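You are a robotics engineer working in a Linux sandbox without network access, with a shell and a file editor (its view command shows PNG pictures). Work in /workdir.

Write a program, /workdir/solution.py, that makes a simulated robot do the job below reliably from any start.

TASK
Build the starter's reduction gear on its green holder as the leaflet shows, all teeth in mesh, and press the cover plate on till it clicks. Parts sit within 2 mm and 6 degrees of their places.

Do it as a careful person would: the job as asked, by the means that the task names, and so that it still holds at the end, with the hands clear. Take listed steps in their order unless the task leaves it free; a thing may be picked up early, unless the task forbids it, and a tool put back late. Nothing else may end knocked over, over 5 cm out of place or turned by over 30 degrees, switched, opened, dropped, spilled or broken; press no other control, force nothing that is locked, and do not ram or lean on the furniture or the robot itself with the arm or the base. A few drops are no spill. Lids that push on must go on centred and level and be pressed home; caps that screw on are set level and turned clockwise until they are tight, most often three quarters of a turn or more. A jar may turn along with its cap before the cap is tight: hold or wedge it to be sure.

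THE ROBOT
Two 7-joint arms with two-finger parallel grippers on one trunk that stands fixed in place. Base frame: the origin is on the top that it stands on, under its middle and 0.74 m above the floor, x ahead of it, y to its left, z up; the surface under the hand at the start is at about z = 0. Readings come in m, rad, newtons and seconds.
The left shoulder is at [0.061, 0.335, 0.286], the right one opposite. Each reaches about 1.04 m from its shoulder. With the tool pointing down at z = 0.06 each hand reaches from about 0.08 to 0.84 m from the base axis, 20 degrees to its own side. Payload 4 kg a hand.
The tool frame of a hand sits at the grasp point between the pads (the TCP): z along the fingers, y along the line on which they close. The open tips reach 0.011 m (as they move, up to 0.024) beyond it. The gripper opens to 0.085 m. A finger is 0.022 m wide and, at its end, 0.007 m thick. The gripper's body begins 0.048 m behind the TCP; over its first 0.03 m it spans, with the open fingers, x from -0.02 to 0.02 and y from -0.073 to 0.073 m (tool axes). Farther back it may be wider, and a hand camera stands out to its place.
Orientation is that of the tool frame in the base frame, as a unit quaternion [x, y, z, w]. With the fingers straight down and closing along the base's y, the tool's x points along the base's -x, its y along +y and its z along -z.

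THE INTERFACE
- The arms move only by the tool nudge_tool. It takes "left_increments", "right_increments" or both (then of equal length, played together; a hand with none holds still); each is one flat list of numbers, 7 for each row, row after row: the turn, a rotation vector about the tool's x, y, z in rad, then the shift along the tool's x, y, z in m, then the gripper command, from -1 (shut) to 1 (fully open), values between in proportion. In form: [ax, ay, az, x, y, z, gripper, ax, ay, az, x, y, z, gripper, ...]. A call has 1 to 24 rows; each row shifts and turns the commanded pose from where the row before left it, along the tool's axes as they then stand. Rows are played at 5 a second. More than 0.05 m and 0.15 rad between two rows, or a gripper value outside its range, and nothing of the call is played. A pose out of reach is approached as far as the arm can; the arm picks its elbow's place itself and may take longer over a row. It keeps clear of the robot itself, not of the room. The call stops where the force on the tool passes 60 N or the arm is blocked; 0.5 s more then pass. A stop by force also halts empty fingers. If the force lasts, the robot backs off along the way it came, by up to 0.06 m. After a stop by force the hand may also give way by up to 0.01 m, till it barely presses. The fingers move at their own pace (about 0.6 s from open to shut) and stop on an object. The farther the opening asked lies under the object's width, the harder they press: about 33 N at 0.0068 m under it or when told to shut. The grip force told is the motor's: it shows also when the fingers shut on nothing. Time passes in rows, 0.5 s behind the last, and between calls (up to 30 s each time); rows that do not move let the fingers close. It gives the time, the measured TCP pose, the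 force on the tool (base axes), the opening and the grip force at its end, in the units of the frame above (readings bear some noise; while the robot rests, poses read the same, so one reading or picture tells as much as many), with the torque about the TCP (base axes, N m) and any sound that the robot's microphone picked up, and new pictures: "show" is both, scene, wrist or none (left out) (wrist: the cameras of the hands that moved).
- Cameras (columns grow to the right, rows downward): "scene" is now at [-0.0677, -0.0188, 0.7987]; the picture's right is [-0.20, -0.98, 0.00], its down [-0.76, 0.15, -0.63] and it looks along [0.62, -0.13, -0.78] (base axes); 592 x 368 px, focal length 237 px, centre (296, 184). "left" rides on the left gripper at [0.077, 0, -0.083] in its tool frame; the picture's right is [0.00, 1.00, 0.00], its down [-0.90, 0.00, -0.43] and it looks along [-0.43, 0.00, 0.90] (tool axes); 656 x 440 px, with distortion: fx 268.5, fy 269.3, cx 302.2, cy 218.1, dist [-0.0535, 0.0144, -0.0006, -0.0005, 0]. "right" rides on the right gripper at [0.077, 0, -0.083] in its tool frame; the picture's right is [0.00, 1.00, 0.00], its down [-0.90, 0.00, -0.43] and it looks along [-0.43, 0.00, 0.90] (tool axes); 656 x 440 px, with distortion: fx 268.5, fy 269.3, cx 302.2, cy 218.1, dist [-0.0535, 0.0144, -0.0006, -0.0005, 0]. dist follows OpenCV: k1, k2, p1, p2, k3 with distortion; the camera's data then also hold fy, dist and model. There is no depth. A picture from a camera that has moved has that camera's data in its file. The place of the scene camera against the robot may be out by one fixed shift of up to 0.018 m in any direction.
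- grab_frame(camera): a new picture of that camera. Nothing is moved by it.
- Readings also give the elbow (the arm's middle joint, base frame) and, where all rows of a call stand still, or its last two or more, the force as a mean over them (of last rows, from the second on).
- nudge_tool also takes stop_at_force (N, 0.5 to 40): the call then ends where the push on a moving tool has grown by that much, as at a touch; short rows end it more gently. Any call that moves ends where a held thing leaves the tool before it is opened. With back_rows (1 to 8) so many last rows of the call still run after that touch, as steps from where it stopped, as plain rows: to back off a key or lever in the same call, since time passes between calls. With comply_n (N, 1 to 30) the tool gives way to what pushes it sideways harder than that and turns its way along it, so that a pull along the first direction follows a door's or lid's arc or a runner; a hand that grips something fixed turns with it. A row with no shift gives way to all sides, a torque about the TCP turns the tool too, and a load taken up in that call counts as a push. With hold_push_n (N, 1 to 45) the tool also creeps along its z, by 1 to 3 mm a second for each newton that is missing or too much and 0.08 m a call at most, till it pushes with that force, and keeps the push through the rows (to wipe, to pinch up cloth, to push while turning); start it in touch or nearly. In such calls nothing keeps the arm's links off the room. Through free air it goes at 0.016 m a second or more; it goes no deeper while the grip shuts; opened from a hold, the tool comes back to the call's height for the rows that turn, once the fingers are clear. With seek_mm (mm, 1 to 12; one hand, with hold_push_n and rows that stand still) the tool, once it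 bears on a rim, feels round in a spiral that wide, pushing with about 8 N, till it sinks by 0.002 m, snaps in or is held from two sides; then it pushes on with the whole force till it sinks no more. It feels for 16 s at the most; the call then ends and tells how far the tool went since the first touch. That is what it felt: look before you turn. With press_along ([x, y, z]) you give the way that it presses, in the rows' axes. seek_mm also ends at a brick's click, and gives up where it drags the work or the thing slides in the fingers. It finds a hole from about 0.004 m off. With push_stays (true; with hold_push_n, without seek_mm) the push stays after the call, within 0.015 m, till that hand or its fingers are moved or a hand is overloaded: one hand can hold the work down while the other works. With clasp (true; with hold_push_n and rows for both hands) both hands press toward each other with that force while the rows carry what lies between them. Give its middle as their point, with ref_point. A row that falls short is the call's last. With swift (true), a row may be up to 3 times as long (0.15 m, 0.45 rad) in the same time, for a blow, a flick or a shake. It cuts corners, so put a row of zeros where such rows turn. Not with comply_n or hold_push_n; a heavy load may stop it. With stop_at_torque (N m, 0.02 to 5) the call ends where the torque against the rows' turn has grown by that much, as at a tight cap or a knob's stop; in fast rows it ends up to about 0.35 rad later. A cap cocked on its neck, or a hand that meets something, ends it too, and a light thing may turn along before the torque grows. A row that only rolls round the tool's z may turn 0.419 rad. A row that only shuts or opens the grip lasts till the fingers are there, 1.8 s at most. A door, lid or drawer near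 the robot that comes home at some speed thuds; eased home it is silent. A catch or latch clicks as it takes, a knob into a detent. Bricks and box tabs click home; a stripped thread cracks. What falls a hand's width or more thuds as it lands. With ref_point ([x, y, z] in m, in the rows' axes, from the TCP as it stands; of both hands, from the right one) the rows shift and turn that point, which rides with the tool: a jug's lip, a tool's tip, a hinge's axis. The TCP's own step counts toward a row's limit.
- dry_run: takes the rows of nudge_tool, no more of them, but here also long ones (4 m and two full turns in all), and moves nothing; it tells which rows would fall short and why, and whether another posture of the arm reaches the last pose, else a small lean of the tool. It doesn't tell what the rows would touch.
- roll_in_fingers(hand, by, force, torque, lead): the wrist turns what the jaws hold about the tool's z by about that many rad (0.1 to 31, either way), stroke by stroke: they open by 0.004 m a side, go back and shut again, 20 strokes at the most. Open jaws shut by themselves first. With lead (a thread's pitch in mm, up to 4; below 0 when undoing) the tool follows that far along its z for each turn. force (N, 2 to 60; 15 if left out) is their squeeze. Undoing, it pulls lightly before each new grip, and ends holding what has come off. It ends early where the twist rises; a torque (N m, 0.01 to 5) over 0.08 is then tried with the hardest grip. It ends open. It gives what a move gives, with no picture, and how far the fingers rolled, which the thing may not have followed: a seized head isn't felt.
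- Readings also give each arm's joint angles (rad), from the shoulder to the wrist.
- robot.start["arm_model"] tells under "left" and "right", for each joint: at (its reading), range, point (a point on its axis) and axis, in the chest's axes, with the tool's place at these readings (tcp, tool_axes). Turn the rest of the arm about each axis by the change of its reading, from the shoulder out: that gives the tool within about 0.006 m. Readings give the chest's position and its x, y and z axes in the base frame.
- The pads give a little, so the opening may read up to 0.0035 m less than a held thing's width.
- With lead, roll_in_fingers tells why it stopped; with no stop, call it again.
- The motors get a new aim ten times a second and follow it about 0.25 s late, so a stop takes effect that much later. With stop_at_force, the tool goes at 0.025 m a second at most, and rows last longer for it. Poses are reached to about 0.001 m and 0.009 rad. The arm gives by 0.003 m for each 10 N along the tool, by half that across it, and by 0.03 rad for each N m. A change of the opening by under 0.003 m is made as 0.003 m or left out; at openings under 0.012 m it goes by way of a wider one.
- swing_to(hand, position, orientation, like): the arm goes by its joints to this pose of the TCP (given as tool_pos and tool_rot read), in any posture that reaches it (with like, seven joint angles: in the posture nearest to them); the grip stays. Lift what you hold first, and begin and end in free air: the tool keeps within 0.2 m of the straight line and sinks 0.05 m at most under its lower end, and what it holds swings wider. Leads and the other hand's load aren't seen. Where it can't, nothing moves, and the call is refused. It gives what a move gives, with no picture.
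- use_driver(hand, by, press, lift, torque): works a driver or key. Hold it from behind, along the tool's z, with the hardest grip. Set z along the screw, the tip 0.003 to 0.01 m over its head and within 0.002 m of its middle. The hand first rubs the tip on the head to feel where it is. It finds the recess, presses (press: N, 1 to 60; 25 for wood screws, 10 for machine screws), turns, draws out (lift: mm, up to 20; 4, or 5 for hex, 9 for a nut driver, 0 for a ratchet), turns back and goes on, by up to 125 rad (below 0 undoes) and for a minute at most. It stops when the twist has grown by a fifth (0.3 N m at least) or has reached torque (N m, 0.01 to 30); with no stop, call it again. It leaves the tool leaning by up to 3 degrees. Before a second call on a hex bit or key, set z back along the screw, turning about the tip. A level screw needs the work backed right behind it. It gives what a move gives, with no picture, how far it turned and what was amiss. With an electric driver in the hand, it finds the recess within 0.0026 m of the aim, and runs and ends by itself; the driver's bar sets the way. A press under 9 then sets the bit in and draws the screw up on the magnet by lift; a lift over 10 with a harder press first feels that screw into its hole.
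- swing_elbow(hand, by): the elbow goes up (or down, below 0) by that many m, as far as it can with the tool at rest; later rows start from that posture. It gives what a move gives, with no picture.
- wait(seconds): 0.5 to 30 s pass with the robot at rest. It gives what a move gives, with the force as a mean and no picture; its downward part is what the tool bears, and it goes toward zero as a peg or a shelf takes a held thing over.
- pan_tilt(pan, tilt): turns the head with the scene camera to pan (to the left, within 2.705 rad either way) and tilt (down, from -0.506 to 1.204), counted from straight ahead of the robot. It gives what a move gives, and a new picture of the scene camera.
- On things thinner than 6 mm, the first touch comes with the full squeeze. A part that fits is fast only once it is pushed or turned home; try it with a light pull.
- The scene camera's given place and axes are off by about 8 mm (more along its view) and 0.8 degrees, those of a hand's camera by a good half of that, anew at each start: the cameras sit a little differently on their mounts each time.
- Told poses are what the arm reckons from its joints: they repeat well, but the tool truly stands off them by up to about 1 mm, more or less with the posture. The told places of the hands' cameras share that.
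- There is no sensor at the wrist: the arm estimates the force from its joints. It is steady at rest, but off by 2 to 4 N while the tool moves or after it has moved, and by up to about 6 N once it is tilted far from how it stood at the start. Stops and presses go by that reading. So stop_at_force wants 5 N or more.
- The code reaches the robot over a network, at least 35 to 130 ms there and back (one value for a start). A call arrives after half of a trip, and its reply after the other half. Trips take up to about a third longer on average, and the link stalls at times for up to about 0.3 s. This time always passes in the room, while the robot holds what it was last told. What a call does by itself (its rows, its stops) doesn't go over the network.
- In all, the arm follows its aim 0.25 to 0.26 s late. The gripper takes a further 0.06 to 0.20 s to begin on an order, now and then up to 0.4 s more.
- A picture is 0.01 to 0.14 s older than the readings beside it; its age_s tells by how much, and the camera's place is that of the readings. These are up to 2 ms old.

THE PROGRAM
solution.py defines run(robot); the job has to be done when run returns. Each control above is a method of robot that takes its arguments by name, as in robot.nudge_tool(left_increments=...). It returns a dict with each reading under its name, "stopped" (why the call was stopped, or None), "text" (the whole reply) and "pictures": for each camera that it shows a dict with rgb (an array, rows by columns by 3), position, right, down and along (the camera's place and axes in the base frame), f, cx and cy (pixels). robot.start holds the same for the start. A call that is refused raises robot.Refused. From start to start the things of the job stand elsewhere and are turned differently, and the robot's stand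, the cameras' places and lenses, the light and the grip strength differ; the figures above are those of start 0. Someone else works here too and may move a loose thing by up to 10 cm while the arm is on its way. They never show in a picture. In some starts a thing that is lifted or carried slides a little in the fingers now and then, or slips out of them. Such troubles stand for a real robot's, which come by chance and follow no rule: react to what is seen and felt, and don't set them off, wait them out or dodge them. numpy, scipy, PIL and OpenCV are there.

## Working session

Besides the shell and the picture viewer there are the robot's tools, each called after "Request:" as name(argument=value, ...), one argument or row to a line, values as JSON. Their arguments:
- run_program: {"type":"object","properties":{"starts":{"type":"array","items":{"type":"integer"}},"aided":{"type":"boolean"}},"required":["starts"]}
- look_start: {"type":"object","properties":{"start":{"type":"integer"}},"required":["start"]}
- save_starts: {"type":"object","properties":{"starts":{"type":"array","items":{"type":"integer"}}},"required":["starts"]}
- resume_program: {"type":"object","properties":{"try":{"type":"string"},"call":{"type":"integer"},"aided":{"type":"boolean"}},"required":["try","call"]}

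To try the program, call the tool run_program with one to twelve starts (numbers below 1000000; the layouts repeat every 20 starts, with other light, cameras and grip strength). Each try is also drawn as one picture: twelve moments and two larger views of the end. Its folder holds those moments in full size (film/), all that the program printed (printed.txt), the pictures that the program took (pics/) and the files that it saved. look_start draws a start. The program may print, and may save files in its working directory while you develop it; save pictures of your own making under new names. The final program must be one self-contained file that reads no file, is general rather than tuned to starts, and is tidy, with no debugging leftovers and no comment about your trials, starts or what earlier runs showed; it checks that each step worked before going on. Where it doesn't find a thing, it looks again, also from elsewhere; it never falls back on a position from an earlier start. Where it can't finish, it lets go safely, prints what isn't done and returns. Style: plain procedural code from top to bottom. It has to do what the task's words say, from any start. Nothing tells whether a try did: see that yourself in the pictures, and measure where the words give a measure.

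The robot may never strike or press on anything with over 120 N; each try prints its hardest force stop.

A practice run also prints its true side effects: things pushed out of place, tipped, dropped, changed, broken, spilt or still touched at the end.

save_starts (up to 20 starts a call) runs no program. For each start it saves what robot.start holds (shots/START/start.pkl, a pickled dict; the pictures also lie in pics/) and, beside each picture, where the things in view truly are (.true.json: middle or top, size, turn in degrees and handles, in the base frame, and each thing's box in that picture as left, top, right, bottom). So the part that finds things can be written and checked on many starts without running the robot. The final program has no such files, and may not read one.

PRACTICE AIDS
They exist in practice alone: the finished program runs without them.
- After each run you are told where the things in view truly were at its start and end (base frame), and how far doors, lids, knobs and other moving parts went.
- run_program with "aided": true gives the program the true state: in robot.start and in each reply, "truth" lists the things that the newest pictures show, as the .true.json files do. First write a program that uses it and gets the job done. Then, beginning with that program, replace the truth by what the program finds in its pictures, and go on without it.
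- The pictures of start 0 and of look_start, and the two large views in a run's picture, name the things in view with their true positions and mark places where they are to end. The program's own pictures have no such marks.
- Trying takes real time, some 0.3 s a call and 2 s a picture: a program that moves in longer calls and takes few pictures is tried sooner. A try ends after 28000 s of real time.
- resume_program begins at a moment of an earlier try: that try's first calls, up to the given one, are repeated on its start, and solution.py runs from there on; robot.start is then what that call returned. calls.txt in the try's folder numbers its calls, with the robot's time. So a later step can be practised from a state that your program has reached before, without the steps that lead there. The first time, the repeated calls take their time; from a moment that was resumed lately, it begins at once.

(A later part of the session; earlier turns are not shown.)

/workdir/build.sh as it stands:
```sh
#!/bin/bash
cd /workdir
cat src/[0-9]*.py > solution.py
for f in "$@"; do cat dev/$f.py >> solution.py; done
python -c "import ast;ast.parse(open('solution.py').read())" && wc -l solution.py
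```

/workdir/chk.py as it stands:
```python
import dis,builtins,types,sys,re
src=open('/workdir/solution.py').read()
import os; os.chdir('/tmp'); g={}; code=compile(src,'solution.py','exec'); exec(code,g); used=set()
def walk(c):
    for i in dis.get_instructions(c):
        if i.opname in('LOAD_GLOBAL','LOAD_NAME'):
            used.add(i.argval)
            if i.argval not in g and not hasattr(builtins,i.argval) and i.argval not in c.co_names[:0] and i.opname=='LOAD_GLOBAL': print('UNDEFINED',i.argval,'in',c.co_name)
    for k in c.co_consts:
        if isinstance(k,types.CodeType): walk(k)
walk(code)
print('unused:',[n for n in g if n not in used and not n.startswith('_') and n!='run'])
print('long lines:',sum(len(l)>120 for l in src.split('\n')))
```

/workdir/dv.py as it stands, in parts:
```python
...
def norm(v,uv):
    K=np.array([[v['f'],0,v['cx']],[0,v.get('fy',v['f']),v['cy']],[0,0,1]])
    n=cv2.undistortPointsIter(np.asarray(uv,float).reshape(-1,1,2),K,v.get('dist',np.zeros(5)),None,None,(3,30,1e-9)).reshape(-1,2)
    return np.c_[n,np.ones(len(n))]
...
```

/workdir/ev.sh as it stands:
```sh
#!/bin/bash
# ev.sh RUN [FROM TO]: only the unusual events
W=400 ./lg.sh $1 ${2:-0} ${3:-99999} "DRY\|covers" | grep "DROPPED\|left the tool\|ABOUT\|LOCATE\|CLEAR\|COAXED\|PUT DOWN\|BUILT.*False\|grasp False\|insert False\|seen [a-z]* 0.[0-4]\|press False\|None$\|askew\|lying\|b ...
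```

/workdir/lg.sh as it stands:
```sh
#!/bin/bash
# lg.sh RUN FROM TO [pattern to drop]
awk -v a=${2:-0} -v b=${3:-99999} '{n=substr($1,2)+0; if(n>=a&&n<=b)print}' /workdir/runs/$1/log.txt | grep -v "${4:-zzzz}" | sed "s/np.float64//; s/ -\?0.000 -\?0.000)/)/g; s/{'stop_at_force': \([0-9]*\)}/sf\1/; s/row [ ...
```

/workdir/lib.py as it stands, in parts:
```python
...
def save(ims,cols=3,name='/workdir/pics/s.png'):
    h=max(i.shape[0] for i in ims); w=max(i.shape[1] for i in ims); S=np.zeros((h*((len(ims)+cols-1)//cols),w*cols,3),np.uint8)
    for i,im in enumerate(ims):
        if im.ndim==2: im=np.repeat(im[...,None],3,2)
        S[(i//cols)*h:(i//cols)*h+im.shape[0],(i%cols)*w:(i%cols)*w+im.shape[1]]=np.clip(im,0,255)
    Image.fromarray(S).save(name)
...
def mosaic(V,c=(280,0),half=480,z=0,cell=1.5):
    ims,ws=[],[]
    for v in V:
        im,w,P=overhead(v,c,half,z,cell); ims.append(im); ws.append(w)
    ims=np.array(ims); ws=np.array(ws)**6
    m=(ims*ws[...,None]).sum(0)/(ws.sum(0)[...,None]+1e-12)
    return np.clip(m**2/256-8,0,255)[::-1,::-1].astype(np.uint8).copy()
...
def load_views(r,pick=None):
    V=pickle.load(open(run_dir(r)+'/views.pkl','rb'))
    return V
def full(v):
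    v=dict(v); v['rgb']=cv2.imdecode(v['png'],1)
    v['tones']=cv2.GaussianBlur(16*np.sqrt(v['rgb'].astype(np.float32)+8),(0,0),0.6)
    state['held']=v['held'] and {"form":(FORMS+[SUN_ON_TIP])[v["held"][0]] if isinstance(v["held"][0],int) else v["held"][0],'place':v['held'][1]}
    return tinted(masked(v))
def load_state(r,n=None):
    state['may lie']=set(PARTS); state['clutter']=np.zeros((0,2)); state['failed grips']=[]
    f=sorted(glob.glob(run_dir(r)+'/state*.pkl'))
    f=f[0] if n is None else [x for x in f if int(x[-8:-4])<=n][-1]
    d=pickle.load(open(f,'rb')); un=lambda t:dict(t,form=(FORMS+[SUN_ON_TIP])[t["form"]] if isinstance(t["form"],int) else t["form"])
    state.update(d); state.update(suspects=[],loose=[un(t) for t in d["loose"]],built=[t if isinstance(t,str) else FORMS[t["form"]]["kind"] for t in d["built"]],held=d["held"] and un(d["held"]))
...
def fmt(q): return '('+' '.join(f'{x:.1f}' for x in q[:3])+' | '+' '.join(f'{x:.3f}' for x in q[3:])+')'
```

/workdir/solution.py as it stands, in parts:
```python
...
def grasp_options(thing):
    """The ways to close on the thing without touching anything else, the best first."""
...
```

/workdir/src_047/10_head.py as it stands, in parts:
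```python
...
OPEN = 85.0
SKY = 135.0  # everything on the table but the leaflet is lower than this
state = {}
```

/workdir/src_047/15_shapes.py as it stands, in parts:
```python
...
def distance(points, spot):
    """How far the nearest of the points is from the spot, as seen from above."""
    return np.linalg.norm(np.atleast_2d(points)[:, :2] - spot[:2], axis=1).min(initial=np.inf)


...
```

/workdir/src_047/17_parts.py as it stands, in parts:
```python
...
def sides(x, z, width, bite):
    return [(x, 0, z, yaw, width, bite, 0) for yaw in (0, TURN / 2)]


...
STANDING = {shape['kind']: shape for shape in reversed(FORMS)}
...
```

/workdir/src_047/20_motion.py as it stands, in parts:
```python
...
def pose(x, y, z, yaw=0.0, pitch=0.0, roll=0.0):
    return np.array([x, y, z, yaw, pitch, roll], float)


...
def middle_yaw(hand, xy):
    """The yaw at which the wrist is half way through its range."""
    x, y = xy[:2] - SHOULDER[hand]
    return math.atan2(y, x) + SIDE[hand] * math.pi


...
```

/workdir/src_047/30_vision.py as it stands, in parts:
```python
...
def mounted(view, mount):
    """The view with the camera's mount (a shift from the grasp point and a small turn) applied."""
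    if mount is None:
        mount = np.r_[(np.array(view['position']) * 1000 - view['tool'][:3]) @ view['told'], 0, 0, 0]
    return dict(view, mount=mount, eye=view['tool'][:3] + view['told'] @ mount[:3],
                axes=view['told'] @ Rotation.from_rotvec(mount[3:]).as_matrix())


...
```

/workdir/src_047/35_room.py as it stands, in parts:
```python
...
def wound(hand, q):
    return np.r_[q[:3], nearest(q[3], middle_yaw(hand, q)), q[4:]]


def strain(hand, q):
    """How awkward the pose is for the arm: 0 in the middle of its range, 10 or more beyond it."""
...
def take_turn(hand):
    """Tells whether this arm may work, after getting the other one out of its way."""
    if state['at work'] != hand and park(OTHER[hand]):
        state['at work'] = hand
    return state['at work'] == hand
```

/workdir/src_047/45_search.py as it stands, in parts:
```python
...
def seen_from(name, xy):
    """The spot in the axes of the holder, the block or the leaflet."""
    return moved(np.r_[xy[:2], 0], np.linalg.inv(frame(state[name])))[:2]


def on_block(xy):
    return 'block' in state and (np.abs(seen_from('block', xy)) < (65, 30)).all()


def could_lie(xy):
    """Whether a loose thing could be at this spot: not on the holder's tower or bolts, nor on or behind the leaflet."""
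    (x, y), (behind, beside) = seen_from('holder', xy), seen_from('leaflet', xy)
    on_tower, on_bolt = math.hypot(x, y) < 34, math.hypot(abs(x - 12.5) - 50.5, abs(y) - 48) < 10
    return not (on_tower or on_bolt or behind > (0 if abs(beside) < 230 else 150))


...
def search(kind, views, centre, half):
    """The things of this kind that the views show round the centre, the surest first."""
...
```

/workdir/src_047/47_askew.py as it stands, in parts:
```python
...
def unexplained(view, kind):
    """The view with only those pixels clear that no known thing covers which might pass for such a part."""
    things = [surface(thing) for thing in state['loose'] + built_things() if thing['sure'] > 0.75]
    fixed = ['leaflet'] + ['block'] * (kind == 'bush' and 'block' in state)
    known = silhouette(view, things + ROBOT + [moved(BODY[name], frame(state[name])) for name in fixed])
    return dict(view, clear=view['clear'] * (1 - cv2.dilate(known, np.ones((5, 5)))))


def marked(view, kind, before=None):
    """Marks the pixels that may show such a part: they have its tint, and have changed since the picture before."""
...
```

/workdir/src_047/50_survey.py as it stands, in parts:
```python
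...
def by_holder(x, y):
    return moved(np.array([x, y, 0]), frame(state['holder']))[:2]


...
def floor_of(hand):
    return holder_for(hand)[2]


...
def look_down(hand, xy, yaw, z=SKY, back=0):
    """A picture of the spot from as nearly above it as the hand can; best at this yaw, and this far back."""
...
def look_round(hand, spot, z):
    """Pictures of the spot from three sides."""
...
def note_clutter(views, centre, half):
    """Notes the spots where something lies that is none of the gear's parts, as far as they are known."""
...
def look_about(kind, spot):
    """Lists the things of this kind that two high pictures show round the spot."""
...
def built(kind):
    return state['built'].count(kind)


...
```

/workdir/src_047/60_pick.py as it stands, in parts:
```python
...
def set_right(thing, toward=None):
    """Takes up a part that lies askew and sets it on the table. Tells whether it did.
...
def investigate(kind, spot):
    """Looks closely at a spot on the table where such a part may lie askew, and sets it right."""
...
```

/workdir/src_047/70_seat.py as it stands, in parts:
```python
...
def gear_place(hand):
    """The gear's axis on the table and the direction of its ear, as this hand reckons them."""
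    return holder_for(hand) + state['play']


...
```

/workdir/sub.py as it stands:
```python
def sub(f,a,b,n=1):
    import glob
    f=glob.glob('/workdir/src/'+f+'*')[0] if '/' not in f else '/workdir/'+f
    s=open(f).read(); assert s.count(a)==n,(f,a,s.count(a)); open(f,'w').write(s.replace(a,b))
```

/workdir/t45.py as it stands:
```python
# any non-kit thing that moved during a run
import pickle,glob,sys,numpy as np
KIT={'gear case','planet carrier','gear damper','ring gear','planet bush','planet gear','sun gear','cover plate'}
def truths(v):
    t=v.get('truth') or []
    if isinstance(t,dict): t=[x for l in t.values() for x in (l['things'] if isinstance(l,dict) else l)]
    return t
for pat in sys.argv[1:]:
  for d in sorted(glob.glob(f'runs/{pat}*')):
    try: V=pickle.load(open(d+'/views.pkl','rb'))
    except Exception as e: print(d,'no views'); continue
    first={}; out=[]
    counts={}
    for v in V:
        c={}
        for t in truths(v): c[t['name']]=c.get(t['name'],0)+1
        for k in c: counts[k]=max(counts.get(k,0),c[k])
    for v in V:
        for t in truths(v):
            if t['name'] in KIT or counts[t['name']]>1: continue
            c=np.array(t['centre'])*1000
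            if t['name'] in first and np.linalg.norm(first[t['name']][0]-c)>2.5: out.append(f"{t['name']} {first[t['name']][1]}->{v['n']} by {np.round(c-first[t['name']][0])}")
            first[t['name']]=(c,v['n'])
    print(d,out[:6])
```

```bash
cd /workdir && cat > t65.py <<'EOF'
from lib import *
ims=[]
for r,n in (('047_start247',53),('047_start250',54)):
    load_state(r,n)
    V=[full(v) for v in load_views(r) if 5<=v['n']<=n]
    V=[mounted(v,state['mount'][v['camera']]) for v in V]
    c=by_holder(-80,0)
    t0=time.time(); note_clutter(V,c,800); print(time.time()-t0,len(state['clutter']))
    m=mosaic(V,c,800,5,2.5)
    for p in state['clutter']:
        i=int((c[0]+800-p[0])/2.5); j=int((c[1]+800-p[1])/2.5)
        if 0<=i<m.shape[0] and 0<=j<m.shape[1]: m[i,j]=(255,0,0)
    ims.append(m)
    for p in ((246,475),(205,472),(342,623),(455,540),(440,613),(207,-392)):
        print(r,p,round(distance(state['clutter'],np.array(p)),1))
save(ims,2)
EOF
python t65.py
```

```text
1.2820582389831543 26936
047_start247 (246, 475) 2.1
047_start247 (205, 472) 2.3
047_start247 (342, 623) 3.5
047_start247 (455, 540) 7.4
047_start247 (440, 613) 44.7
047_start247 (207, -392) 96.8
0.9842727184295654 27928
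047_start250 (246, 475) 14.7
047_start250 (205, 472) 38.0
047_start250 (342, 623) 1.6
047_start250 (455, 540) 1.9
047_start250 (440, 613) 1.3
047_start250 (207, -392) 1.9
```

View /workdir/pics/s.png

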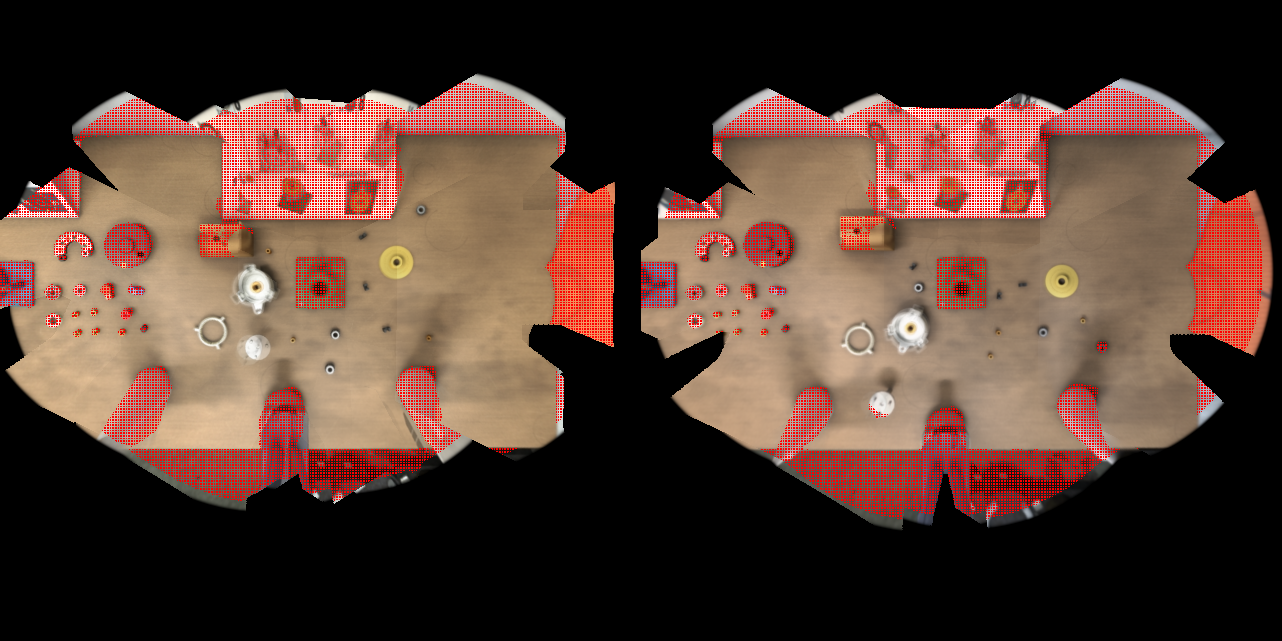

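```bash
cd /workdir && W=200 ./ev.sh 047_start247 680 935; grep -A1 STOCK runs/047_start247/log.txt | grep -v STOCK | cut -c1-300; echo; W=150 ./ev.sh 047_start246 | cut -c1-150 | head -70
```

```text
[684] CLEAR False
[689] ABOUT (311 -108 142 | -3.491) suspects 
[741] STOCK False
[741] choose bush None
[743] choose bush None
[766] LOCATE bush 0.00 [256.85 -55.18 7.81] tilt 14 TRUE [([0.321, -0.077, 0.083], 0), ([0.29, -0.084, 0.083], 0), ([0.268, -0.068, 0.014], 0)]
[804] LOCATE bush 0.00 [77.56 4.16 9.51] tilt 60 TRUE []
[894] STOCK True
[930] LOCATE bush 0.00 [ 85.16 -11.59 3.51] tilt 51 TRUE []
[53 118s]    case(310,65)0.91 carrier(176,64)0.87 ring(202,178)0.84 sun(418,104)0.71 cover(373,-281)0.84 bush(400,39)0.92 bush(179,-22)0.79 bush(186,-361)0.82 planet(502,-341)0.99 planet(108,-114)0.94 planet(193,-127)0.85 damper(311,-203)0.79 damper(207,-253)0.77 damper(436,-196)0.73 damper(213,349)
--
[741 1210s]    sun(417,104)0.70 cover(374,-280)0.87 bush(269,-68)0.50 planet(194,-127)0.98 planet(108,-114)0.93 planet(503,-341)0.98  suspects (95,-3)0.62
--
[894 1417s]    sun(417,105)0.72 cover(374,-280)0.86 planet(194,-127)0.97 planet(503,-341)0.98 planet(108,-114)0.91  suspects (100,-0)0.51 (250,470)0.33 (205,472)0.31

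[143] DROPPED damper seat (314 -41 143 | 1.571) w 0.0
[151] LOCATE damper 0.77 [358 -42.87 84.27] tilt 4 TRUE [([0.359, -0.043, 0.084], 0)]
[152] choose damper-askew (left, (359 -46 110 | 1.386 0.022 0.058), 1, (8.2), np.float64(17.9), deep 5.6)
[168] PUT DOWN [217.83 79.94 4.96]
[173] ABOUT (217 79 5 | ) damper(240,-310)0.76 damper(257,400)0.64 damper(235,-171)0.95 damper(219,81)0.75 damper(438,160)0.59 suspects 
[179] LOCATE damper 0.38 [377.79 -1.09 86.45] tilt 67 TRUE []
[180] choose damper-askew (left, (370 -0 118 | 2.533 0.595 -0.130), 1, (8.2), np.float64(17.5), deep 2.4)
[188] grasp False w 18 None
[195] LOCATE damper 0.64 [378.53 -1.56 85.37] tilt 165 TRUE []
[195] choose damper-askew None
[199] COAXED
[207] LOCATE damper 0.61 [378.51 -1.24 85.76] tilt 164 TRUE []
[217] COAXED
[224] LOCATE damper 0.62 [377.96 -1.02 85.36] tilt 164 TRUE []
[224] choose damper-askew None
[228] COAXED
[236] LOCATE damper 0.58 [377.35 -0.64 85.33] tilt 161 TRUE []
[236] choose damper-askew None
[246] COAXED
[246] CLEAR False
[261] ABOUT (314 -41 143 | 1.571) damper(240,-310)0.76 damper(257,400)0.64 damper(235,-171)0.95 damper(219,81)0.75 damper(438,160)0.59 suspects 
[391] DROPPED ring seat (357 -41 134 | -4.193) w 62.3
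[404] LOCATE ring 0.08 [325.77 -2.65 111.17] tilt 59 TRUE []
[404] CLEAR False
[422] ABOUT (357 -41 134 | -4.193) ring(295,70)0.82 suspects 
[433] grasp False w 85 None
[434] choose ring-askew (left, (290 65 19 | 3.839 1.049 0.000), 1, (70.3), np.float64(82.1), deep 7.0)
[454] PUT DOWN [ 265.75 -282.12 34.89]
[463] ABOUT (265 -282 34 | ) ring(289,-260)0.87 suspects 
[668] grasp False w 36 None
[729] press False 
[737] LOCATE sun 0.62 [358.76 -41.05 94.83] tilt 3 TRUE [([0.359, -0.042, 0.097], 3)]
[738] choose sun-askew (left, (361 -43 130 | 2.444 -0.165 -0.003), 1, (11.7), np.float64(21.6), deep 6.0)
[754] PUT DOWN None
[760] LOCATE sun 0.41 [337.08 -23.77 76.52] tilt 25 TRUE []
[761] choose sun-askew (left, (348 -33 114 | 2.334 0.038 0.051), 1, (11.7), np.float64(16.1), deep 2.9)
[768] grasp False w 15 None
[774] LOCATE sun 0.47 [336.24 -24.61 71.06] tilt 22 TRUE []
[774] choose sun-askew None
[774] COAXED
[780] LOCATE sun 0.38 [337.16 -23.65 76.67] tilt 25 TRUE []
[789] COAXED
[795] LOCATE sun 0.15 [349.94 -41.48 84.13] tilt 133 TRUE []
[795] CLEAR False
[800] ABOUT (358 -41 161 | 3.479 -0.002 0.010) sun-tip(168,-70)1.00 suspects 
```

```bash
cd /workdir && cat > ed15.py <<'EOF'
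from sub import sub
sub('45','''def ground(shape, xy):
    """The height of what the form would rest on at this spot, or None if it could not be there."""
    x, y = seen_from('holder', xy)
    if not could_lie(xy):
        return None
    if shape is STANDING['sun']:
        return None if 'block' in state and np.linalg.norm(seen_from('block', xy)) > 160 else 0
    if on_block(xy) and shape['around'] < 30:
        return 63
    return 6 if -50 < x < 75 and abs(y) < 60 else 0
''','''def is_overhung(xy):
    return built('case') and 30 < distance(state['holder'], xy) < 70


def level_at(xy):
    """The height of what is under the spot: the block, the holder's plate or the table."""
    x, y = seen_from('holder', xy)
    return 63 if on_block(xy) else 8 if -50 < x < 75 and abs(y) < 60 else 0


def ground(shape, xy):
    """The height of what the form would rest on at this spot, or None if it could not be there."""
    if not could_lie(xy):
        return None
    if shape is STANDING['sun']:
        return None if 'block' in state and np.linalg.norm(seen_from('block', xy)) > 160 else 0
    return 0 if on_block(xy) and shape['around'] >= 30 else level_at(xy)
''')
sub('50','''    """Pictures of the spot from three sides."""
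    state['width'][hand] = OPEN
    yaw = state['aim'][hand][3]
    aside = yaw + math.copysign(1.6, middle_yaw(hand, spot) - yaw)
    views = [look_down(hand, spot, yaw, z, 28), look_down(hand, spot, yaw, z, 75), look_down(hand, spot, aside, z, 55)]
    return [view for view in views if view]
''','''    """Pictures of the spot from three sides; all of them from outside, if the gear hangs over it."""
    state['width'][hand] = OPEN
    yaw, (x, y) = state['aim'][hand][3], state['holder'][:2] - spot[:2]
    looks = (yaw, 28), (yaw, 75), (yaw + math.copysign(1.6, middle_yaw(hand, spot) - yaw), 55)
    if is_overhung(spot):
        looks = [(math.atan2(y, x) + turn, 90) for turn in (-0.7, 0, 0.7)]
    views = [look_down(hand, spot, yaw, z, back) for yaw, back in looks]
    return [view for view in views if view]
''')
sub('50','''        note_clutter(views, centre, half)
    suspect''','''        note_clutter(views, centre, 800)
    suspect''')
sub('60','''            return look_about(kind, expected)
        plan, shift''','''            return investigate(kind, expected) if is_overhung(expected) else look_about(kind, expected)
        plan, shift''')
sub('60','''    """Takes up a part that lies askew and sets it on the table. Tells whether it did.
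''','''    """Takes up a part that lies askew and sets it on the table. Tells whether it got it well away from the gear.
''')
sub('60','''            look_about(thing['form']['kind'], spot)
        return True
''','''            look_about(thing['form']['kind'], spot)
        return spot is None or not is_by_gear(spot)
''')
sub('60','''    hand = min(state['mount'], key=lambda hand: strain(hand, wound(hand, pose(*spot[:2], 60))))
    views = look_round(hand, spot, SKY + 15) if take_turn(hand) else []
    views, floor = [marked(unexplained(view, kind), kind) for view in views], floor_of(hand) + 63 * on_block(spot)
''','''    views = []
    for hand in sorted(state['mount'], key=lambda hand: strain(hand, wound(hand, pose(*spot[:2], 60)))):
        views = look_round(hand, spot, SKY + 15) if take_turn(hand) else []
        if len(views) > 1:
            break
    views, floor = [marked(unexplained(view, kind), kind) for view in views], floor_of(hand) + level_at(spot)
''')
sub('45','''def is_overhung(xy):''','''def is_by_gear(xy):
    """Whether a part that is missed from the hand at this spot may have fallen into the gear."""
    return distance(state['holder'], xy) < 140


def is_overhung(xy):''')
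sub('70','''        else:
            set_right(stray, gear_place(hand))
    return False''','''        elif set_right(stray, gear_place(hand)):
            return False
    return False''')
sub('70','''if before and distance(last_seen, state['holder']) < 140 and clear_gear''','''if before and is_by_gear(last_seen) and clear_gear''')
EOF
python ed15.py && sed -n '/^def distance/,/^$/p' src/*.py; W=150 ./ev.sh 047_start257 | cut -c1-150 | head -70; python t45.py 047
```

```text
def distance(points, spot):
    """How far the nearest of the points is from the spot, as seen from above."""
    return np.linalg.norm(np.atleast_2d(points)[:, :2] - spot[:2], axis=1).min(initial=np.inf)

[51] case(292,190)0.83 carrier-lying(290,116)0.65 carrier-lying(543,186)0.53 ring(194,47)0.79 sun(426,263)0.49 sun(367,425)0.49 cover(155,-195)0.91 bu
[72] DROPPED case seat (349 47 167 | -2.917) w 0.0
[80] LOCATE case 0.17 [374.28 98.73 32.95] tilt 90 TRUE []
[80] CLEAR False
[85] ABOUT (349 47 167 | -2.917) case(371,104)0.94 suspects 
[119] choose carrier-lying (right, (279 126 37 | -3.923 0.600 0.000), 0, 51.6, 63.6, deep 8.0)
[121] revisit carrier-lying (289 115 -0 | 2.360) -> (carrier-lying, (261 57 -0 | 3.566), (0.76))
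[122] choose carrier-lying (right, (252 52 38 | -2.717 0.300 0.000), 0, 51.6, 63.6, deep 8.0)
[124] revisit carrier-lying (261 57 -0 | 3.566) -> (carrier-lying, (261 57 -0 | 3.557), (0.89))
[125] choose carrier-lying (right, (251 52 38 | -2.726 0.300 0.000), 0, 51.6, 63.6, deep 8.0)
[135] DROPPED carrier seat (370 5 177 | -3.481 -0.952 -0.008) w 43.5
[143] LOCATE carrier 0.72 [355 9.19 49.11] tilt 2 TRUE [([0.357, 0.01, 0.051], 0)]
[150] CLEAR True
[265] DROPPED ring seat (357 9 134 | -1.049) w 62.4
[273] LOCATE ring 0.10 [317.93 -1.17 106.38] tilt 103 TRUE [([0.281, -0.028, 0.012], 7)]
[273] CLEAR False
[278] ABOUT (357 9 134 | -1.049) ring(277,-32)0.55 suspects 
[287] grasp False w 82 None
[310] play move r (360 8 127 | -2.096 0.005 0.015) w 58 SLIP
[310] press False 
[319] LOCATE ring 0.61 [356.78 10.34 94.13] tilt 13 TRUE [([0.359, 0.015, 0.093], 12)]
[320] choose ring-askew (right, (324 6 120 | -0.929 -0.910 -0.160), 1, (6.3), np.float64(20.3), deep 4.9)
[336] PUT DOWN [167.12 100.24 8.64]
[342] ABOUT (167 100 8 | ) ring(166,101)0.79 suspects 
[348] LOCATE ring 0.15 [356.27 10.06 86 ] tilt 2 TRUE []
[348] CLEAR False
[353] ABOUT (360 8 127 | -2.096 0.005 0.015) ring(168,100)0.87 suspects 
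[606] DROPPED sun seat (369 52 159 | 3.031) w 3.2
[618] LOCATE sun 0.11 [367.12 67.94 79.71] tilt 67 TRUE [([0.363, 0.089, 0.011], 81)]
[618] CLEAR False
[623] ABOUT (369 52 159 | 3.031) sun(367,425)0.49 sun-lying(363,89)0.69 suspects 
[624] choose sun-lying (right, (362 87 27 | -1.883), 2, 11.7, 16.7, deep 5.0)
[626] revisit sun-lying (363 89 -0 | 4.400) -> (sun-lying, (363 89 -0 | 4.415), (0.7))
[627] choose sun-lying (right, (363 87 27 | -1.869), 2, 11.7, 16.7, deep 5.0)
[634] grasp False w 16 None
[636] revisit sun-lying (363 89 0 | 4.415) -> (sun-lying, (354 99 -0 | 4.460), (0.62))
[640] choose sun-lying (left, (352 90 27 | 1.319), 2, 11.7, 23.7, deep 5.0)
[642] revisit sun-lying (354 99 -0 | 4.460) -> (sun-lying, (356 97 -0 | 4.507), (0.58))
[643] choose sun-lying (left, (354 89 27 | 1.366), 2, 11.7, 23.7, deep 5.0)
[648] grasp False w 23 None
[650] revisit sun-lying (356 97 -0 | 4.507) -> None
[655] ABOUT (356 97 -0 | 4.507) sun(367,425)0.49 sun-lying(356,98)0.57 suspects 
[656] choose sun-lying (left, (354 89 27 | 1.337), 2, 11.7, 23.7, deep 5.0)
[658] revisit sun-lying (356 97 -0 | 4.479) -> None
[663] ABOUT (356 97 -0 | 4.479) sun(367,425)0.49 suspects (356,103)0.55
[666] revisit sun (367 425 -0 | 0.000) -> None
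[671] ABOUT (367 425 -0 | 0.000) sun(351,199)0.46 suspects (356,103)0.55 (347,685)0.53 (457,593)0.50
[674] revisit sun (350 199 -0 | 0.000) -> None
[680] ABOUT (350 199 -0 | 0.000) sun(348,387)0.66 suspects (358,102)0.55 (347,685)0.53 (457,593)0.50
[683] revisit sun (348 386 -0 | 0.000) -> None
[688] ABOUT (348 386 -0 | 0.000) suspects (358,102)0.55 (347,685)0.53 (553,622)0.52
[697] LOCATE sun 0.55 [353.31 99.41 4.07] tilt 98 TRUE [([0.354, 0.099, 0.008], 96)]
[698] choose sun-askew (right, (356 110 27 | -1.870 0.085 0.006), 1, (17.2), np.float64(26.2), deep 5.4)
[714] PUT DOWN [192.22 -18.65 23.55]
[723] ABOUT (192 -18 23 | ) sun-lying(198,-32)0.54 suspects (347,685)0.53 (553,622)0.52
[727] choose sun-lying (left, (197 -54 26 | 4.688 0.800 0.000), 0, 11.7, 23.7, deep 2.2)
[730] revisit sun-lying (198 -32 -0 | 4.688) -> None
[737] ABOUT (198 -32 -0 | 4.688) suspects (193,-30)0.66 (347,685)0.53 (553,622)0.52
[743] LOCATE sun 0.50 [193.07 -32.88 5.86] tilt 105 TRUE [([0.193, -0.032, 0.008], 96)]
[744] choose sun-askew (left, (192 -30 29 | 1.571 -0.516 -0.020), 1, (17.2), np.float64(27.0), deep 4.6)
[760] PUT DOWN [ 316.95 -199.71 23.41]
[767] ABOUT (316 -199 23 | ) sun-lying(340,-220)0.69 suspects (347,685)0.53 (553,622)0.52
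[771] choose sun-lying (right, (355 -235 26 | -3.900 -0.800 0.000), 0, 11.7, 23.7, deep 2.2)
[774] revisit sun-lying (339 -219 -0 | 5.525) -> (sun-lying, (339 -220 -0 | 5.484), (0.75))
[775] choose sun-lying (right, (355 -236 26 | -3.941 -0.800 -0.000), 0, 11.7, 23.7, deep 2.2)
[780] grasp False w 23 None
[782] revisit sun-lying (339 -220 -0 | 5.484) -> (sun-lying, (339 -220 -0 | 5.481), (0.77))
[783] choose sun-lying (right, (355 -236 26 | -3.944 -0.800 0.000), 0, 11.7, 23.7, deep 2.2)
[790] play move r (356 -237 137 | -3.945 -0.799 -0.000) w 4 SLIP
[797] ABOUT (356 -237 137 | -3.945 -0.799 -0.000) sun-lying(301,-175)0.55 suspects (347,685)0.53 (553,622)0.52
runs/047_start244 []
runs/047_start245 []
runs/047_start246 []
runs/047_start247 []
runs/047_start248 []
runs/047_start249 []
runs/047_start250 ['small rectifier 721->731 by [-1.  4.  0.]', 'small rectifier 759->771 by [-9. 14.  0.]', 'small rectifier 800->834 by [-261. -725.    0.]', 'small rectifier 889->907 by [  17. -143.    0.]']
runs/047_start251 []
runs/047_start252 []
runs/047_start253 []
runs/047_start254 []
runs/047_start257 []
```

```bash
cd /workdir && cat dev/late.py dev/resume.py; cat seed.txt resume.txt; python - <<'EOF'
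import re,glob
used=sorted({int(re.search(r'start(\d+)',d).group(1)) for d in glob.glob('/workdir/runs/*_start*')})
print(used)
EOF
./build.sh && python chk.py
```

```text
# practice only: lets parts fall on purpose, to try the recovery
_rng=np.random.default_rng(); _plan={'at':None}
_bi_drop=build_in
def build_in(kind):
    big=PARTS[kind]['count']==1
    _plan['at']=None
    plain=np.abs(np.array(state['robot'].start['pictures']['scene']['position'])-[-0.0831, 0.0105, 0.7818]).max()<2e-4
    if not plain and _rng.random()<(0.6 if big else 0.12): _plan['at']='seat'; _plan['share']=_rng.uniform(0.8,1.15)
    return _bi_drop(kind)
_play_drop=play
def play(hand,path,**o):
    names=[sys._getframe(i).f_code.co_name for i in range(1,6)]
    here='grasp' if names[1]=='grasp' else 'seat' if names[1]=='go' and 'seat' in names else None
    if state['held'] and _plan['at'] and here==_plan['at'] and len(path)>4 and not o.get('stop_at_force'):
        _plan['at']=None; k=max(1,min(len(path)-2,int(_plan['share']*(len(path)-1))-3)); path=path[:k+3]
        rows=increments(hand,path)[hand+'_increments']; w=state['width'][hand]
        for i in range(k-1,len(path)-1): rows[7*i+6]=float(min(1,2*(state['held']['width']+9)/OPEN-1))
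        state['reply']=state['robot'].nudge_tool(**{hand+'_increments':rows},show='none')
        state['aim'][hand]=measured(hand)
        _play_drop(hand,[state['aim'][hand]]*4,show='none')
        log('DROPPED',state['held']['form']['kind'],here,fmt(measured(hand)),'w %.1f'%opening(hand))
        return 'dropped'
    return _play_drop(hand,path,**o)

def _unview(v):
    v=dict(v); v['rgb']=cv2.imdecode(v['png'],1)
    v['tones']=cv2.GaussianBlur(16*np.sqrt(v['rgb'].astype(np.float32)+8),(0,0),0.6)
    return tinted(masked(v))
def _resume(robot):
    _,path,*more=min((l.split() for l in open('/workdir/resume.txt')),key=lambda l:abs(float(l[0])-robot.start['time']))
    d=pickle.load(open(path,'rb')); un=lambda t:dict(t,form=(FORMS+[SUN_ON_TIP])[t['form']] if isinstance(t['form'],int) else t['form'])
    begin(robot); CALLS[0]=d['calls']
    state.update(d); state.update(loose=[un(t) for t in d['loose']],built=[t if isinstance(t,str) else FORMS[t['form']]['kind'] for t in d['built']],held=d['held'] and un(d['held']))
    if more and more[0]=='about': look_about(missing()[0],np.array([float(more[1]),float(more[2])]))
    elif more:
        V={v['n']:v for v in pickle.load(open(path[:-13]+'views.pkl','rb'))}; kind=missing()[0]
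        if clear_gear(kind,[_unview(V[int(n)]) for n in more],False): state['built'].append(kind)
    build(); leave_off(); report()
_run=_resume
1
865.4 /workdir/runs/041_start58/state0446.pkl
[0, 1, 2, 3, 4, 5, 6, 7, 8, 9, 10, 11, 12, 13, 14, 15, 16, 17, 18, 19, 21, 23, 24, 25, 27, 28, 29, 32, 34, 37, 38, 39, 40, 41, 42, 43, 44, 45, 46, 47, 48, 49, 50, 51, 52, 53, 54, 55, 56, 57, 58, 59, 60, 61, 62, 63, 67, 69, 70, 71, 72, 76, 78, 79, 82, 83, 92, 98, 100, 101, 102, 103, 104, 105, 106, 107, 108, 109, 110, 111, 201, 205, 208, 212, 213, 214, 215, 216, 217, 218, 219, 232, 233, 234, 235, 236, 237, 238, 239, 240, 241, 242, 243, 244, 245, 246, 247, 248, 249, 250, 251, 252, 253, 254, 257]
1959 solution.py
unused: []
long lines: 0
```

```bash
cd /workdir && cat dev/stop.py stop.txt; sed -n '689p' runs/047_start247/calls.txt; sed -n '550p' runs/047_start250/calls.txt; ls runs/047_start247/state* | tr '\n' ' '; cat rs.sh
```

```text
_bi_stop=build_in; _left=[int(open('/workdir/stop.txt').read())]
def build_in(kind):
    if not _left[0]: return False
    _left[0]-=1
    return _bi_stop(kind)
1
689 1130.7 s nudge_tool
550 996.7 s nudge_tool
runs/047_start247/state0053.pkl runs/047_start247/state0086.pkl runs/047_start247/state0110.pkl runs/047_start247/state0140.pkl runs/047_start247/state0170.pkl runs/047_start247/state0210.pkl runs/047_start247/state0234.pkl runs/047_start247/state0248.pkl runs/047_start247/state0256.pkl runs/047_start247/state0300.pkl runs/047_start247/state0336.pkl runs/047_start247/state0408.pkl runs/047_start247/state0439.pkl runs/047_start247/state0469.pkl runs/047_start247/state0500.pkl runs/047_start247/state0531.pkl runs/047_start247/state0689.pkl runs/047_start247/state0741.pkl runs/047_start247/state0894.pkl runs/047_start247/state0980.pkl runs/047_start247/state1015.pkl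 runs/047_start247/state1045.pkl runs/047_start247/state1141.pkl runs/047_start247/state1182.pkl runs/047_start247/state1248.pkl runs/047_start247/state1377.pkl runs/047_start247/state1390.pkl runs/047_start247/state1447.pkl runs/047_start247/state1455.pkl runs/047_start247/state1524.pkl runs/047_start247/state1836.pkl #!/bin/bash
# rs.sh RUN CALL "MORE" [hooks]: build for resuming; MORE = reference view numbers, or "about X Y"
echo $(ls /workdir/runs/$1/state$(printf %04d $2).pkl) $3 > /workdir/resume.txt && cat /workdir/resume.txt && shift 3 && /workdir/build.sh log resume "$@"
```

```bash
cd /workdir && printf "1130.7 /workdir/runs/047_start247/state0689.pkl\n996.7 /workdir/runs/047_start250/state0550.pkl\n" > resume.txt && echo 1 > stop.txt && ./build.sh log resume stop
```

```text
2063 solution.py
```

Request:
resume_program(
  try="047_start247",
  call=689,
  aided=true,
)

```text
start 247: the program ran to its end; ended at 2756 s after 873 calls; force stops 0; side effects: none; picture: runs/048_start247/film.png
truly, at the start (base frame, m): gear case middle [0.302, 0.065, 0.022], turned 95.0 degrees; planet carrier middle [0.176, 0.064, 0.04], turned -45.0 degrees; ring gear middle [0.201, 0.184, 0.007], turned 171.0 degrees; sun gear middle [0.417, 0.105, 0.08], turned -90.0 degrees; gear damper middle [0.437, -0.195, 0.007], turned 33.0 degrees; planet bush middle [0.399, 0.039, 0.006], turned 157.0 degrees; planet gear middle [0.107, -0.114, 0.006], turned 57.0 degrees; gear damper middle [0.205, -0.255, 0.007], turned -163.0 degrees; planet bush middle [0.179, -0.022, 0.006], turned 74.0 degrees; planet gear middle [0.502, -0.34, 0.006], turned 43.0 degrees; gear damper middle [0.311, -0.203, 0.007], turned 110.0 degrees; planet bush middle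 [0.184, -0.36, 0.006], turned -40.0 degrees; planet gear middle [0.193, -0.127, 0.006], turned -177.0 degrees; cover plate middle [0.372, -0.28, 0.007], turned -97.0 degrees; gear leaflet middle [0.577, -0.055, 0.133], turned -90.0 degrees; wooden shaft block middle [0.417, 0.145, 0.032], turned -90.0 degrees
truly, at the end (base frame, m): gear case middle [0.314, -0.09, 0.07], turned -90.0 degrees; planet carrier middle [0.307, -0.09, 0.051], turned -49.0 degrees; ring gear middle [0.31, -0.086, 0.085], turned 150.0 degrees; sun gear middle [0.417, 0.105, 0.08], turned -90.0 degrees; gear damper middle [0.328, -0.128, 0.085], turned -60.0 degrees; planet bush middle [0.321, -0.077, 0.083], turned 156.0 degrees; planet gear middle [0.107, -0.114, 0.006], turned 57.0 degrees; gear damper middle [0.329, -0.053, 0.085], turned 60.0 degrees; planet bush middle [0.29, -0.084, 0.083], turned 75.0 degrees; planet gear middle [0.502, -0.34, 0.006], turned 43.0 degrees; gear damper middle [0.264, -0.09, 0.085], turned 0.0 degrees; planet gear middle [0.193, -0.127, 0.006], turned -177.0 degrees; cover plate middle [0.372, -0.28, 0.007], turned -97.0 degrees; bearing sleeve middle [0.227, 0.575, 0.005], turned -90.0 degrees; large bearing middle [0.297, 0.575, 0.006], turned -90.0 degrees; housing nut middle [0.242, 0.52, 0.006], turned -90.0 degrees
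Not done. Still to be built in: bush, planet, planet, planet, sun, cover.
```

```bash
cd /workdir; W=190 ./lg.sh 048_start247 0 9999 "covers" | head -80
```

```text
[729] DRY left hand would fall short: row 2, 3 (row 2: the arm would meet the robots body; short by 0.023 m and 0.14 rad; another posture of the arm reaches the last pose)
[730] DRY left hand would fall short: row 5, 6 (row 5: the arm would meet the robots body; short by 0.004 m and 0.0 rad; another posture of the arm reaches the last pose)
[731] DRY left hand would fall short: row 3, 4 (row 3: the arm would meet the robots body; short by 0.023 m and 0.14 rad; another posture of the arm reaches the last pose)
[732] DRY left hand would fall short: row 2, 3, 4 (row 2: the arm would meet the robots body; short by 0.005 m and 0.105 rad; another posture of the arm reaches the last pose)
[733] DRY left hand would fall short: row 5, 6, 7 (row 5: joint 6, 7 at its end (1 is at the shoulder); short by 0.001 m and 0.646 rad; another posture of the arm reaches the last 
[734] DRY left hand would fall short: row 3, 4, 5 (row 3: the arm would meet the robots body; short by 0.005 m and 0.105 rad; another posture of the arm reaches the last pose)
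[735] DRY left hand would fall short: row 2, 3, 4 (row 2: joint 6, 7 at its end (1 is at the shoulder); short by 0.024 m and 0.297 rad; another posture of the arm reaches the last 
[736] DRY left hand would fall short: row 4, 5, 6, 7 (row 4: joint 6, 7 at its end (1 is at the shoulder); short by 0.001 m and 0.262 rad; another posture of the arm reaches the la
[737] DRY left hand would fall short: row 3, 4, 5 (row 3: joint 6, 7 at its end (1 is at the shoulder); short by 0.024 m and 0.314 rad; another posture of the arm reaches the last 
[747] STOCK False {left: array([307.26, -90.24,  -0.61,  -0.  ]), right: array([307.85, -90.01,  -0.64,   0.  ])} [417.85 143.94   0.     1.6 ] [482.85 -54.87   0.     0.  ]
[747] sun(417,104)0.69 cover(374,-280)0.85 bush(269,-68)0.51 planet(194,-127)0.96 planet(108,-114)0.94 planet(503,-341)0.98  suspects (103,-3)0.63
[747] choose bush None
[749] revisit bush (269.0 -67.8 7.4 | 0.000) -> (bush, (267.8 -68.3 7.3 | 0.000), (0.66))
[749] choose bush None
[762] LOCATE bush 0.75 [269.66 -69.59  13.72] tilt 21 TRUE [([0.321, -0.077, 0.083], 0), ([0.29, -0.084, 0.083], 0), ([0.268, -0.068, 0.014], 0)]
[762] choose bush-askew None
[768] move coax l (270.5 -70.0 115.8 | 2.048 -0.002 0.004) e (0.2 0.1 31.1 | 0.000 -0.002 0.004) F [-2.4, -0.2, 0.9] w 0.0 sf12  TOUCH
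[771] COAXED
[779] DRY left hand would fall short: row 3, 4 (row 3: the arm would meet the robots body; short by 0.022 m and 0.925 rad; another posture of the arm reaches the last pose)
[780] DRY left hand would fall short: row 5, 6, 7 (row 5: joint 6, 7 at its end (1 is at the shoulder); short by 0.002 m and 0.611 rad; another posture of the arm reaches the last 
[781] DRY left hand would fall short: row 4, 5 (row 4: the arm would meet the robots body; short by 0.021 m and 0.925 rad; another posture of the arm reaches the last pose)
[783] DRY left hand would fall short: row 3, 4, 5 (row 3: the arm would meet the robots body; short by 0.003 m and 0.175 rad; another posture of the arm reaches the last pose)
[784] DRY left hand would fall short: row 6, 7, 8 (row 6: joint 6, 7 at its end (1 is at the shoulder); short by 0.002 m and 1.1 rad; another posture of the arm reaches the last po
[785] DRY left hand would fall short: row 4, 5, 6 (row 4: the arm would meet the robots body; short by 0.003 m and 0.175 rad; another posture of the arm reaches the last pose)
[786] DRY left hand would fall short: row 3, 4 (row 3: the arm would meet the robots body; short by 0.012 m and 0.436 rad; another posture of the arm reaches the last pose)
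[787] DRY left hand would fall short: row 5, 6, 7 (row 5: joint 6, 7 at its end (1 is at the shoulder); short by 0.002 m and 0.105 rad; another posture of the arm reaches the last 
[788] DRY left hand would fall short: row 4, 5 (row 4: the arm would meet the robots body; short by 0.012 m and 0.436 rad; another posture of the arm reaches the last pose)
[789] DRY left hand would fall short: row 3, 4, 5 (row 3: joint 6, 7 at its end (1 is at the shoulder); short by 0.005 m and 0.279 rad; another posture of the arm reaches the last 
[790] DRY left hand would fall short: row 5, 6, 7, 8 (row 5: joint 6, 7 at its end (1 is at the shoulder); short by 0.002 m and 0.279 rad; another posture of the arm reaches the la
[791] DRY left hand would fall short: row 4, 5, 6 (row 4: joint 6, 7 at its end (1 is at the shoulder); short by 0.005 m and 0.297 rad; another posture of the arm reaches the last 
[793] ABOUT (267.8 -68.3 7.3 | 0.000) bush(268,-68)0.63  suspects (75,-1)0.72 (103,-3)0.63
[793] choose bush None
[796] revisit bush (268.2 -68.4 7.4 | 0.000) -> (bush, (268.0 -68.1 7.4 | 0.000), (0.76))
[796] choose bush None
[804] LOCATE bush 0.78 [270.08 -69.43  12.93] tilt 20 TRUE [([0.321, -0.077, 0.083], 0), ([0.29, -0.084, 0.083], 0), ([0.268, -0.068, 0.014], 0)]
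[804] choose bush-askew None
[808] move coax l (270.4 -69.1 115.7 | 2.050 -0.003 0.002) e (-0.3 0.8 31.8 | 0.002 -0.003 0.002) F [-1.6, 0.6, 0.8] w 0.0 sf12  TOUCH
[811] COAXED
[815] DRY left hand would fall short: row 3, 4 (row 3: the arm would meet the robots body; short by 0.021 m and 0.908 rad; another posture of the arm reaches the last pose)
[816] DRY left hand would fall short: row 5, 6, 7 (row 5: joint 6, 7 at its end (1 is at the shoulder); short by 0.002 m and 0.611 rad; another posture of the arm reaches the last 
[817] DRY left hand would fall short: row 4, 5 (row 4: the arm would meet the robots body; short by 0.021 m and 0.925 rad; another posture of the arm reaches the last pose)
[818] DRY left hand would fall short: row 3, 4, 5 (row 3: the arm would meet the robots body; short by 0.003 m and 0.157 rad; another posture of the arm reaches the last pose)
[819] DRY left hand would fall short: row 6, 7, 8 (row 6: joint 6, 7 at its end (1 is at the shoulder); short by 0.001 m and 1.1 rad; another posture of the arm reaches the last po
[820] DRY left hand would fall short: row 4, 5, 6 (row 4: the arm would meet the robots body; short by 0.003 m and 0.175 rad; another posture of the arm reaches the last pose)
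[821] DRY left hand would fall short: row 3, 4 (row 3: the arm would meet the robots body; short by 0.012 m and 0.436 rad; another posture of the arm reaches the last pose)
[822] DRY left hand would fall short: row 5, 6, 7 (row 5: joint 6, 7 at its end (1 is at the shoulder); short by 0.002 m and 0.105 rad; another posture of the arm reaches the last 
[823] DRY left hand would fall short: row 4, 5 (row 4: the arm would meet the robots body; short by 0.012 m and 0.436 rad; another posture of the arm reaches the last pose)
[824] DRY left hand would fall short: row 3, 4, 5 (row 3: joint 6, 7 at its end (1 is at the shoulder); short by 0.005 m and 0.279 rad; another posture of the arm reaches the last 
[825] DRY left hand would fall short: row 5, 6, 7, 8 (row 5: joint 6, 7 at its end (1 is at the shoulder); short by 0.002 m and 0.297 rad; another posture of the arm reaches the la
[826] DRY left hand would fall short: row 4, 5, 6 (row 4: joint 6, 7 at its end (1 is at the shoulder); short by 0.005 m and 0.297 rad; another posture of the arm reaches the last 
[828] ABOUT (268.0 -68.1 7.4 | 0.000) bush(268,-68)0.63  suspects (78,-8)0.63 (103,-3)0.63
[828] choose bush None
[831] revisit bush (268.2 -68.4 7.4 | 0.000) -> (bush, (268.1 -68.3 7.4 | 0.000), (0.77))
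[831] choose bush None
[839] LOCATE bush 0.80 [269.72 -69.6   13.3 ] tilt 20 TRUE [([0.321, -0.077, 0.083], 0), ([0.29, -0.084, 0.083], 0), ([0.268, -0.068, 0.014], 0)]
[843] move coax l (270.4 -69.5 115.8 | 2.048 -0.003 0.002) e (0.0 0.5 31.6 | -0.000 -0.003 0.002) F [-2.3, 1.7, 1.1] w 0.0 sf12  TOUCH
[846] COAXED
[850] DRY left hand would fall short: row 3, 4 (row 3: the arm would meet the robots body; short by 0.022 m and 0.942 rad; another posture of the arm reaches the last pose)
[851] DRY left hand would fall short: row 5, 6, 7 (row 5: joint 6, 7 at its end (1 is at the shoulder); short by 0.002 m and 0.611 rad; another posture of the arm reaches the last 
[852] DRY left hand would fall short: row 4, 5 (row 4: the arm would meet the robots body; short by 0.021 m and 0.925 rad; another posture of the arm reaches the last pose)
[853] DRY left hand would fall short: row 3, 4, 5 (row 3: the arm would meet the robots body; short by 0.003 m and 0.157 rad; another posture of the arm reaches the last pose)
[854] DRY left hand would fall short: row 6, 7, 8 (row 6: joint 6, 7 at its end (1 is at the shoulder); short by 0.002 m and 1.117 rad; another posture of the arm reaches the last 
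[855] DRY left hand would fall short: row 4, 5, 6 (row 4: the arm would meet the robots body; short by 0.003 m and 0.157 rad; another posture of the arm reaches the last pose)
[856] DRY left hand would fall short: row 3, 4 (row 3: the arm would meet the robots body; short by 0.012 m and 0.436 rad; another posture of the arm reaches the last pose)
[857] DRY left hand would fall short: row 5, 6, 7 (row 5: joint 6, 7 at its end (1 is at the shoulder); short by 0.001 m and 0.122 rad; another posture of the arm reaches the last 
[858] DRY left hand would fall short: row 4, 5 (row 4: the arm would meet the robots body; short by 0.012 m and 0.436 rad; another posture of the arm reaches the last pose)
[859] DRY left hand would fall short: row 3, 4, 5 (row 3: joint 6, 7 at its end (1 is at the shoulder); short by 0.006 m and 0.279 rad; another posture of the arm reaches the last 
[860] DRY left hand would fall short: row 5, 6, 7, 8 (row 5: joint 6, 7 at its end (1 is at the shoulder); short by 0.002 m and 0.297 rad; another posture of the arm reaches the la
[861] DRY left hand would fall short: row 4, 5, 6 (row 4: joint 6, 7 at its end (1 is at the shoulder); short by 0.005 m and 0.297 rad; another posture of the arm reaches the last 
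[863] ABOUT (268.1 -68.3 7.4 | 0.000) bush(268,-69)0.60  suspects (78,-8)0.63 (96,7)0.61
[863] choose bush None
[866] revisit bush (268.4 -68.5 7.4 | 0.000) -> (bush, (267.7 -68.0 7.4 | 0.000), (0.8))
[866] choose bush None
[874] LOCATE bush 0.86 [269.87 -69.51  13.14] tilt 21 TRUE [([0.321, -0.077, 0.083], 0), ([0.29, -0.084, 0.083], 0), ([0.268, -0.068, 0.014], 0)]
[874] choose bush-askew None
[878] move coax l (270.3 -70.0 115.9 | 2.048 -0.003 -0.001) e (-0.2 -0.0 31.8 | -0.001 -0.003 -0.001) F [-1.2, -0.7, 1.2] w 0.0 sf12  TOUCH
[881] COAXED
[885] DRY left hand would fall short: row 3, 4 (row 3: the arm would meet the robots body; short by 0.021 m and 0.908 rad; another posture of the arm reaches the last pose)
[886] DRY left hand would fall short: row 5, 6, 7 (row 5: joint 6, 7 at its end (1 is at the shoulder); short by 0.002 m and 0.611 rad; another posture of the arm reaches the last 
[887] DRY left hand would fall short: row 4, 5 (row 4: the arm would meet the robots body; short by 0.021 m and 0.925 rad; another posture of the arm reaches the last pose)
```

```bash
cd /workdir && cp -r src src_048 && ./build.sh && python chk.py && cp solution.py solution_final_b.py && cat > t66.py <<'EOF'
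# offline: investigate falls to the other hand when the first cannot look
from lib import *
load_state('047_start250',620)
V={v['n']:v for v in load_views('047_start250')}
calls=[]
def look_round(hand,spot,z):
    calls.append(hand)
    return [] if hand=='left' else [full(V[n]) for n in (616,618,620)]
def take_turn(hand): state['at work']=hand; return True
def set_right(thing,toward=None):
    print('set_right',fmt(thing['place']),thing['sure'],[(o['hand'],round(o['cost'],1)) for o in grasp_options(thing)[:3]]); return True
investigate('planet',np.array([207,-392,4.]))
print(calls,state['misses'][-1])
EOF
time python t66.py
```

```text
1959 solution.py
unused: []
long lines: 0
Traceback (most recent call last):
  File "/workdir/t66.py", line 12, in <module>
    investigate('planet',np.array([207,-392,4.]))
    ~~~~~~~~~~~^^^^^^^^^^^^^^^^^^^^^^^^^^^^^^^^^^
  File "/workdir/src/60_pick.py", line 328, in investigate
    views = look_round(hand, spot, SKY + 15) if take_turn(hand) else []
                                                ~~~~~~~~~^^^^^^
  File "/workdir/src/35_room.py", line 109, in take_turn
    if state['at work'] != hand and park(OTHER[hand]):
                                    ~~~~^^^^^^^^^^^^^
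  File "/workdir/src/35_room.py", line 102, in park
    if go(hand, pose(*xy, z, middle_yaw(hand, xy) - SIDE[hand] * 1.2), z):
       ~~^^^^^^^^^^^^^^^^^^^^^^^^^^^^^^^^^^^^^^^^^^^^^^^^^^^^^^^^^^^^^^^^
  File "/workdir/src/35_room.py", line 86, in go
    ease_arm(hand)
    ~~~~~~~~^^^^^^
  File "/workdir/src/20_motion.py", line 96, in ease_arm
    robot, q = state['robot'], state['aim'][hand]
               ~~~~~^^^^^^^^^
KeyError: 'robot'

real	0m1.346s
user	0m0.766s
sys	0m0.191s
```

```bash
cd /workdir && sed -i 's/^investigate(/import lib; lib.look_round=look_round; lib.take_turn=take_turn; lib.set_right=set_right\ninvestigate(/' t66.py && time python t66.py
```

```text
set_right (210.3 -390.5 -1.3 | 0.000 0.000 0.000) 0.49331704903025436 [('right', np.float64(4.4)), ('right', np.float64(4.6)), ('right', np.float64(4.6))]
['left', 'right'] ('planet', array([406.27, 437.25,   4.56]))
real	0m21.515s
user	0m22.703s
sys	0m0.832s
```

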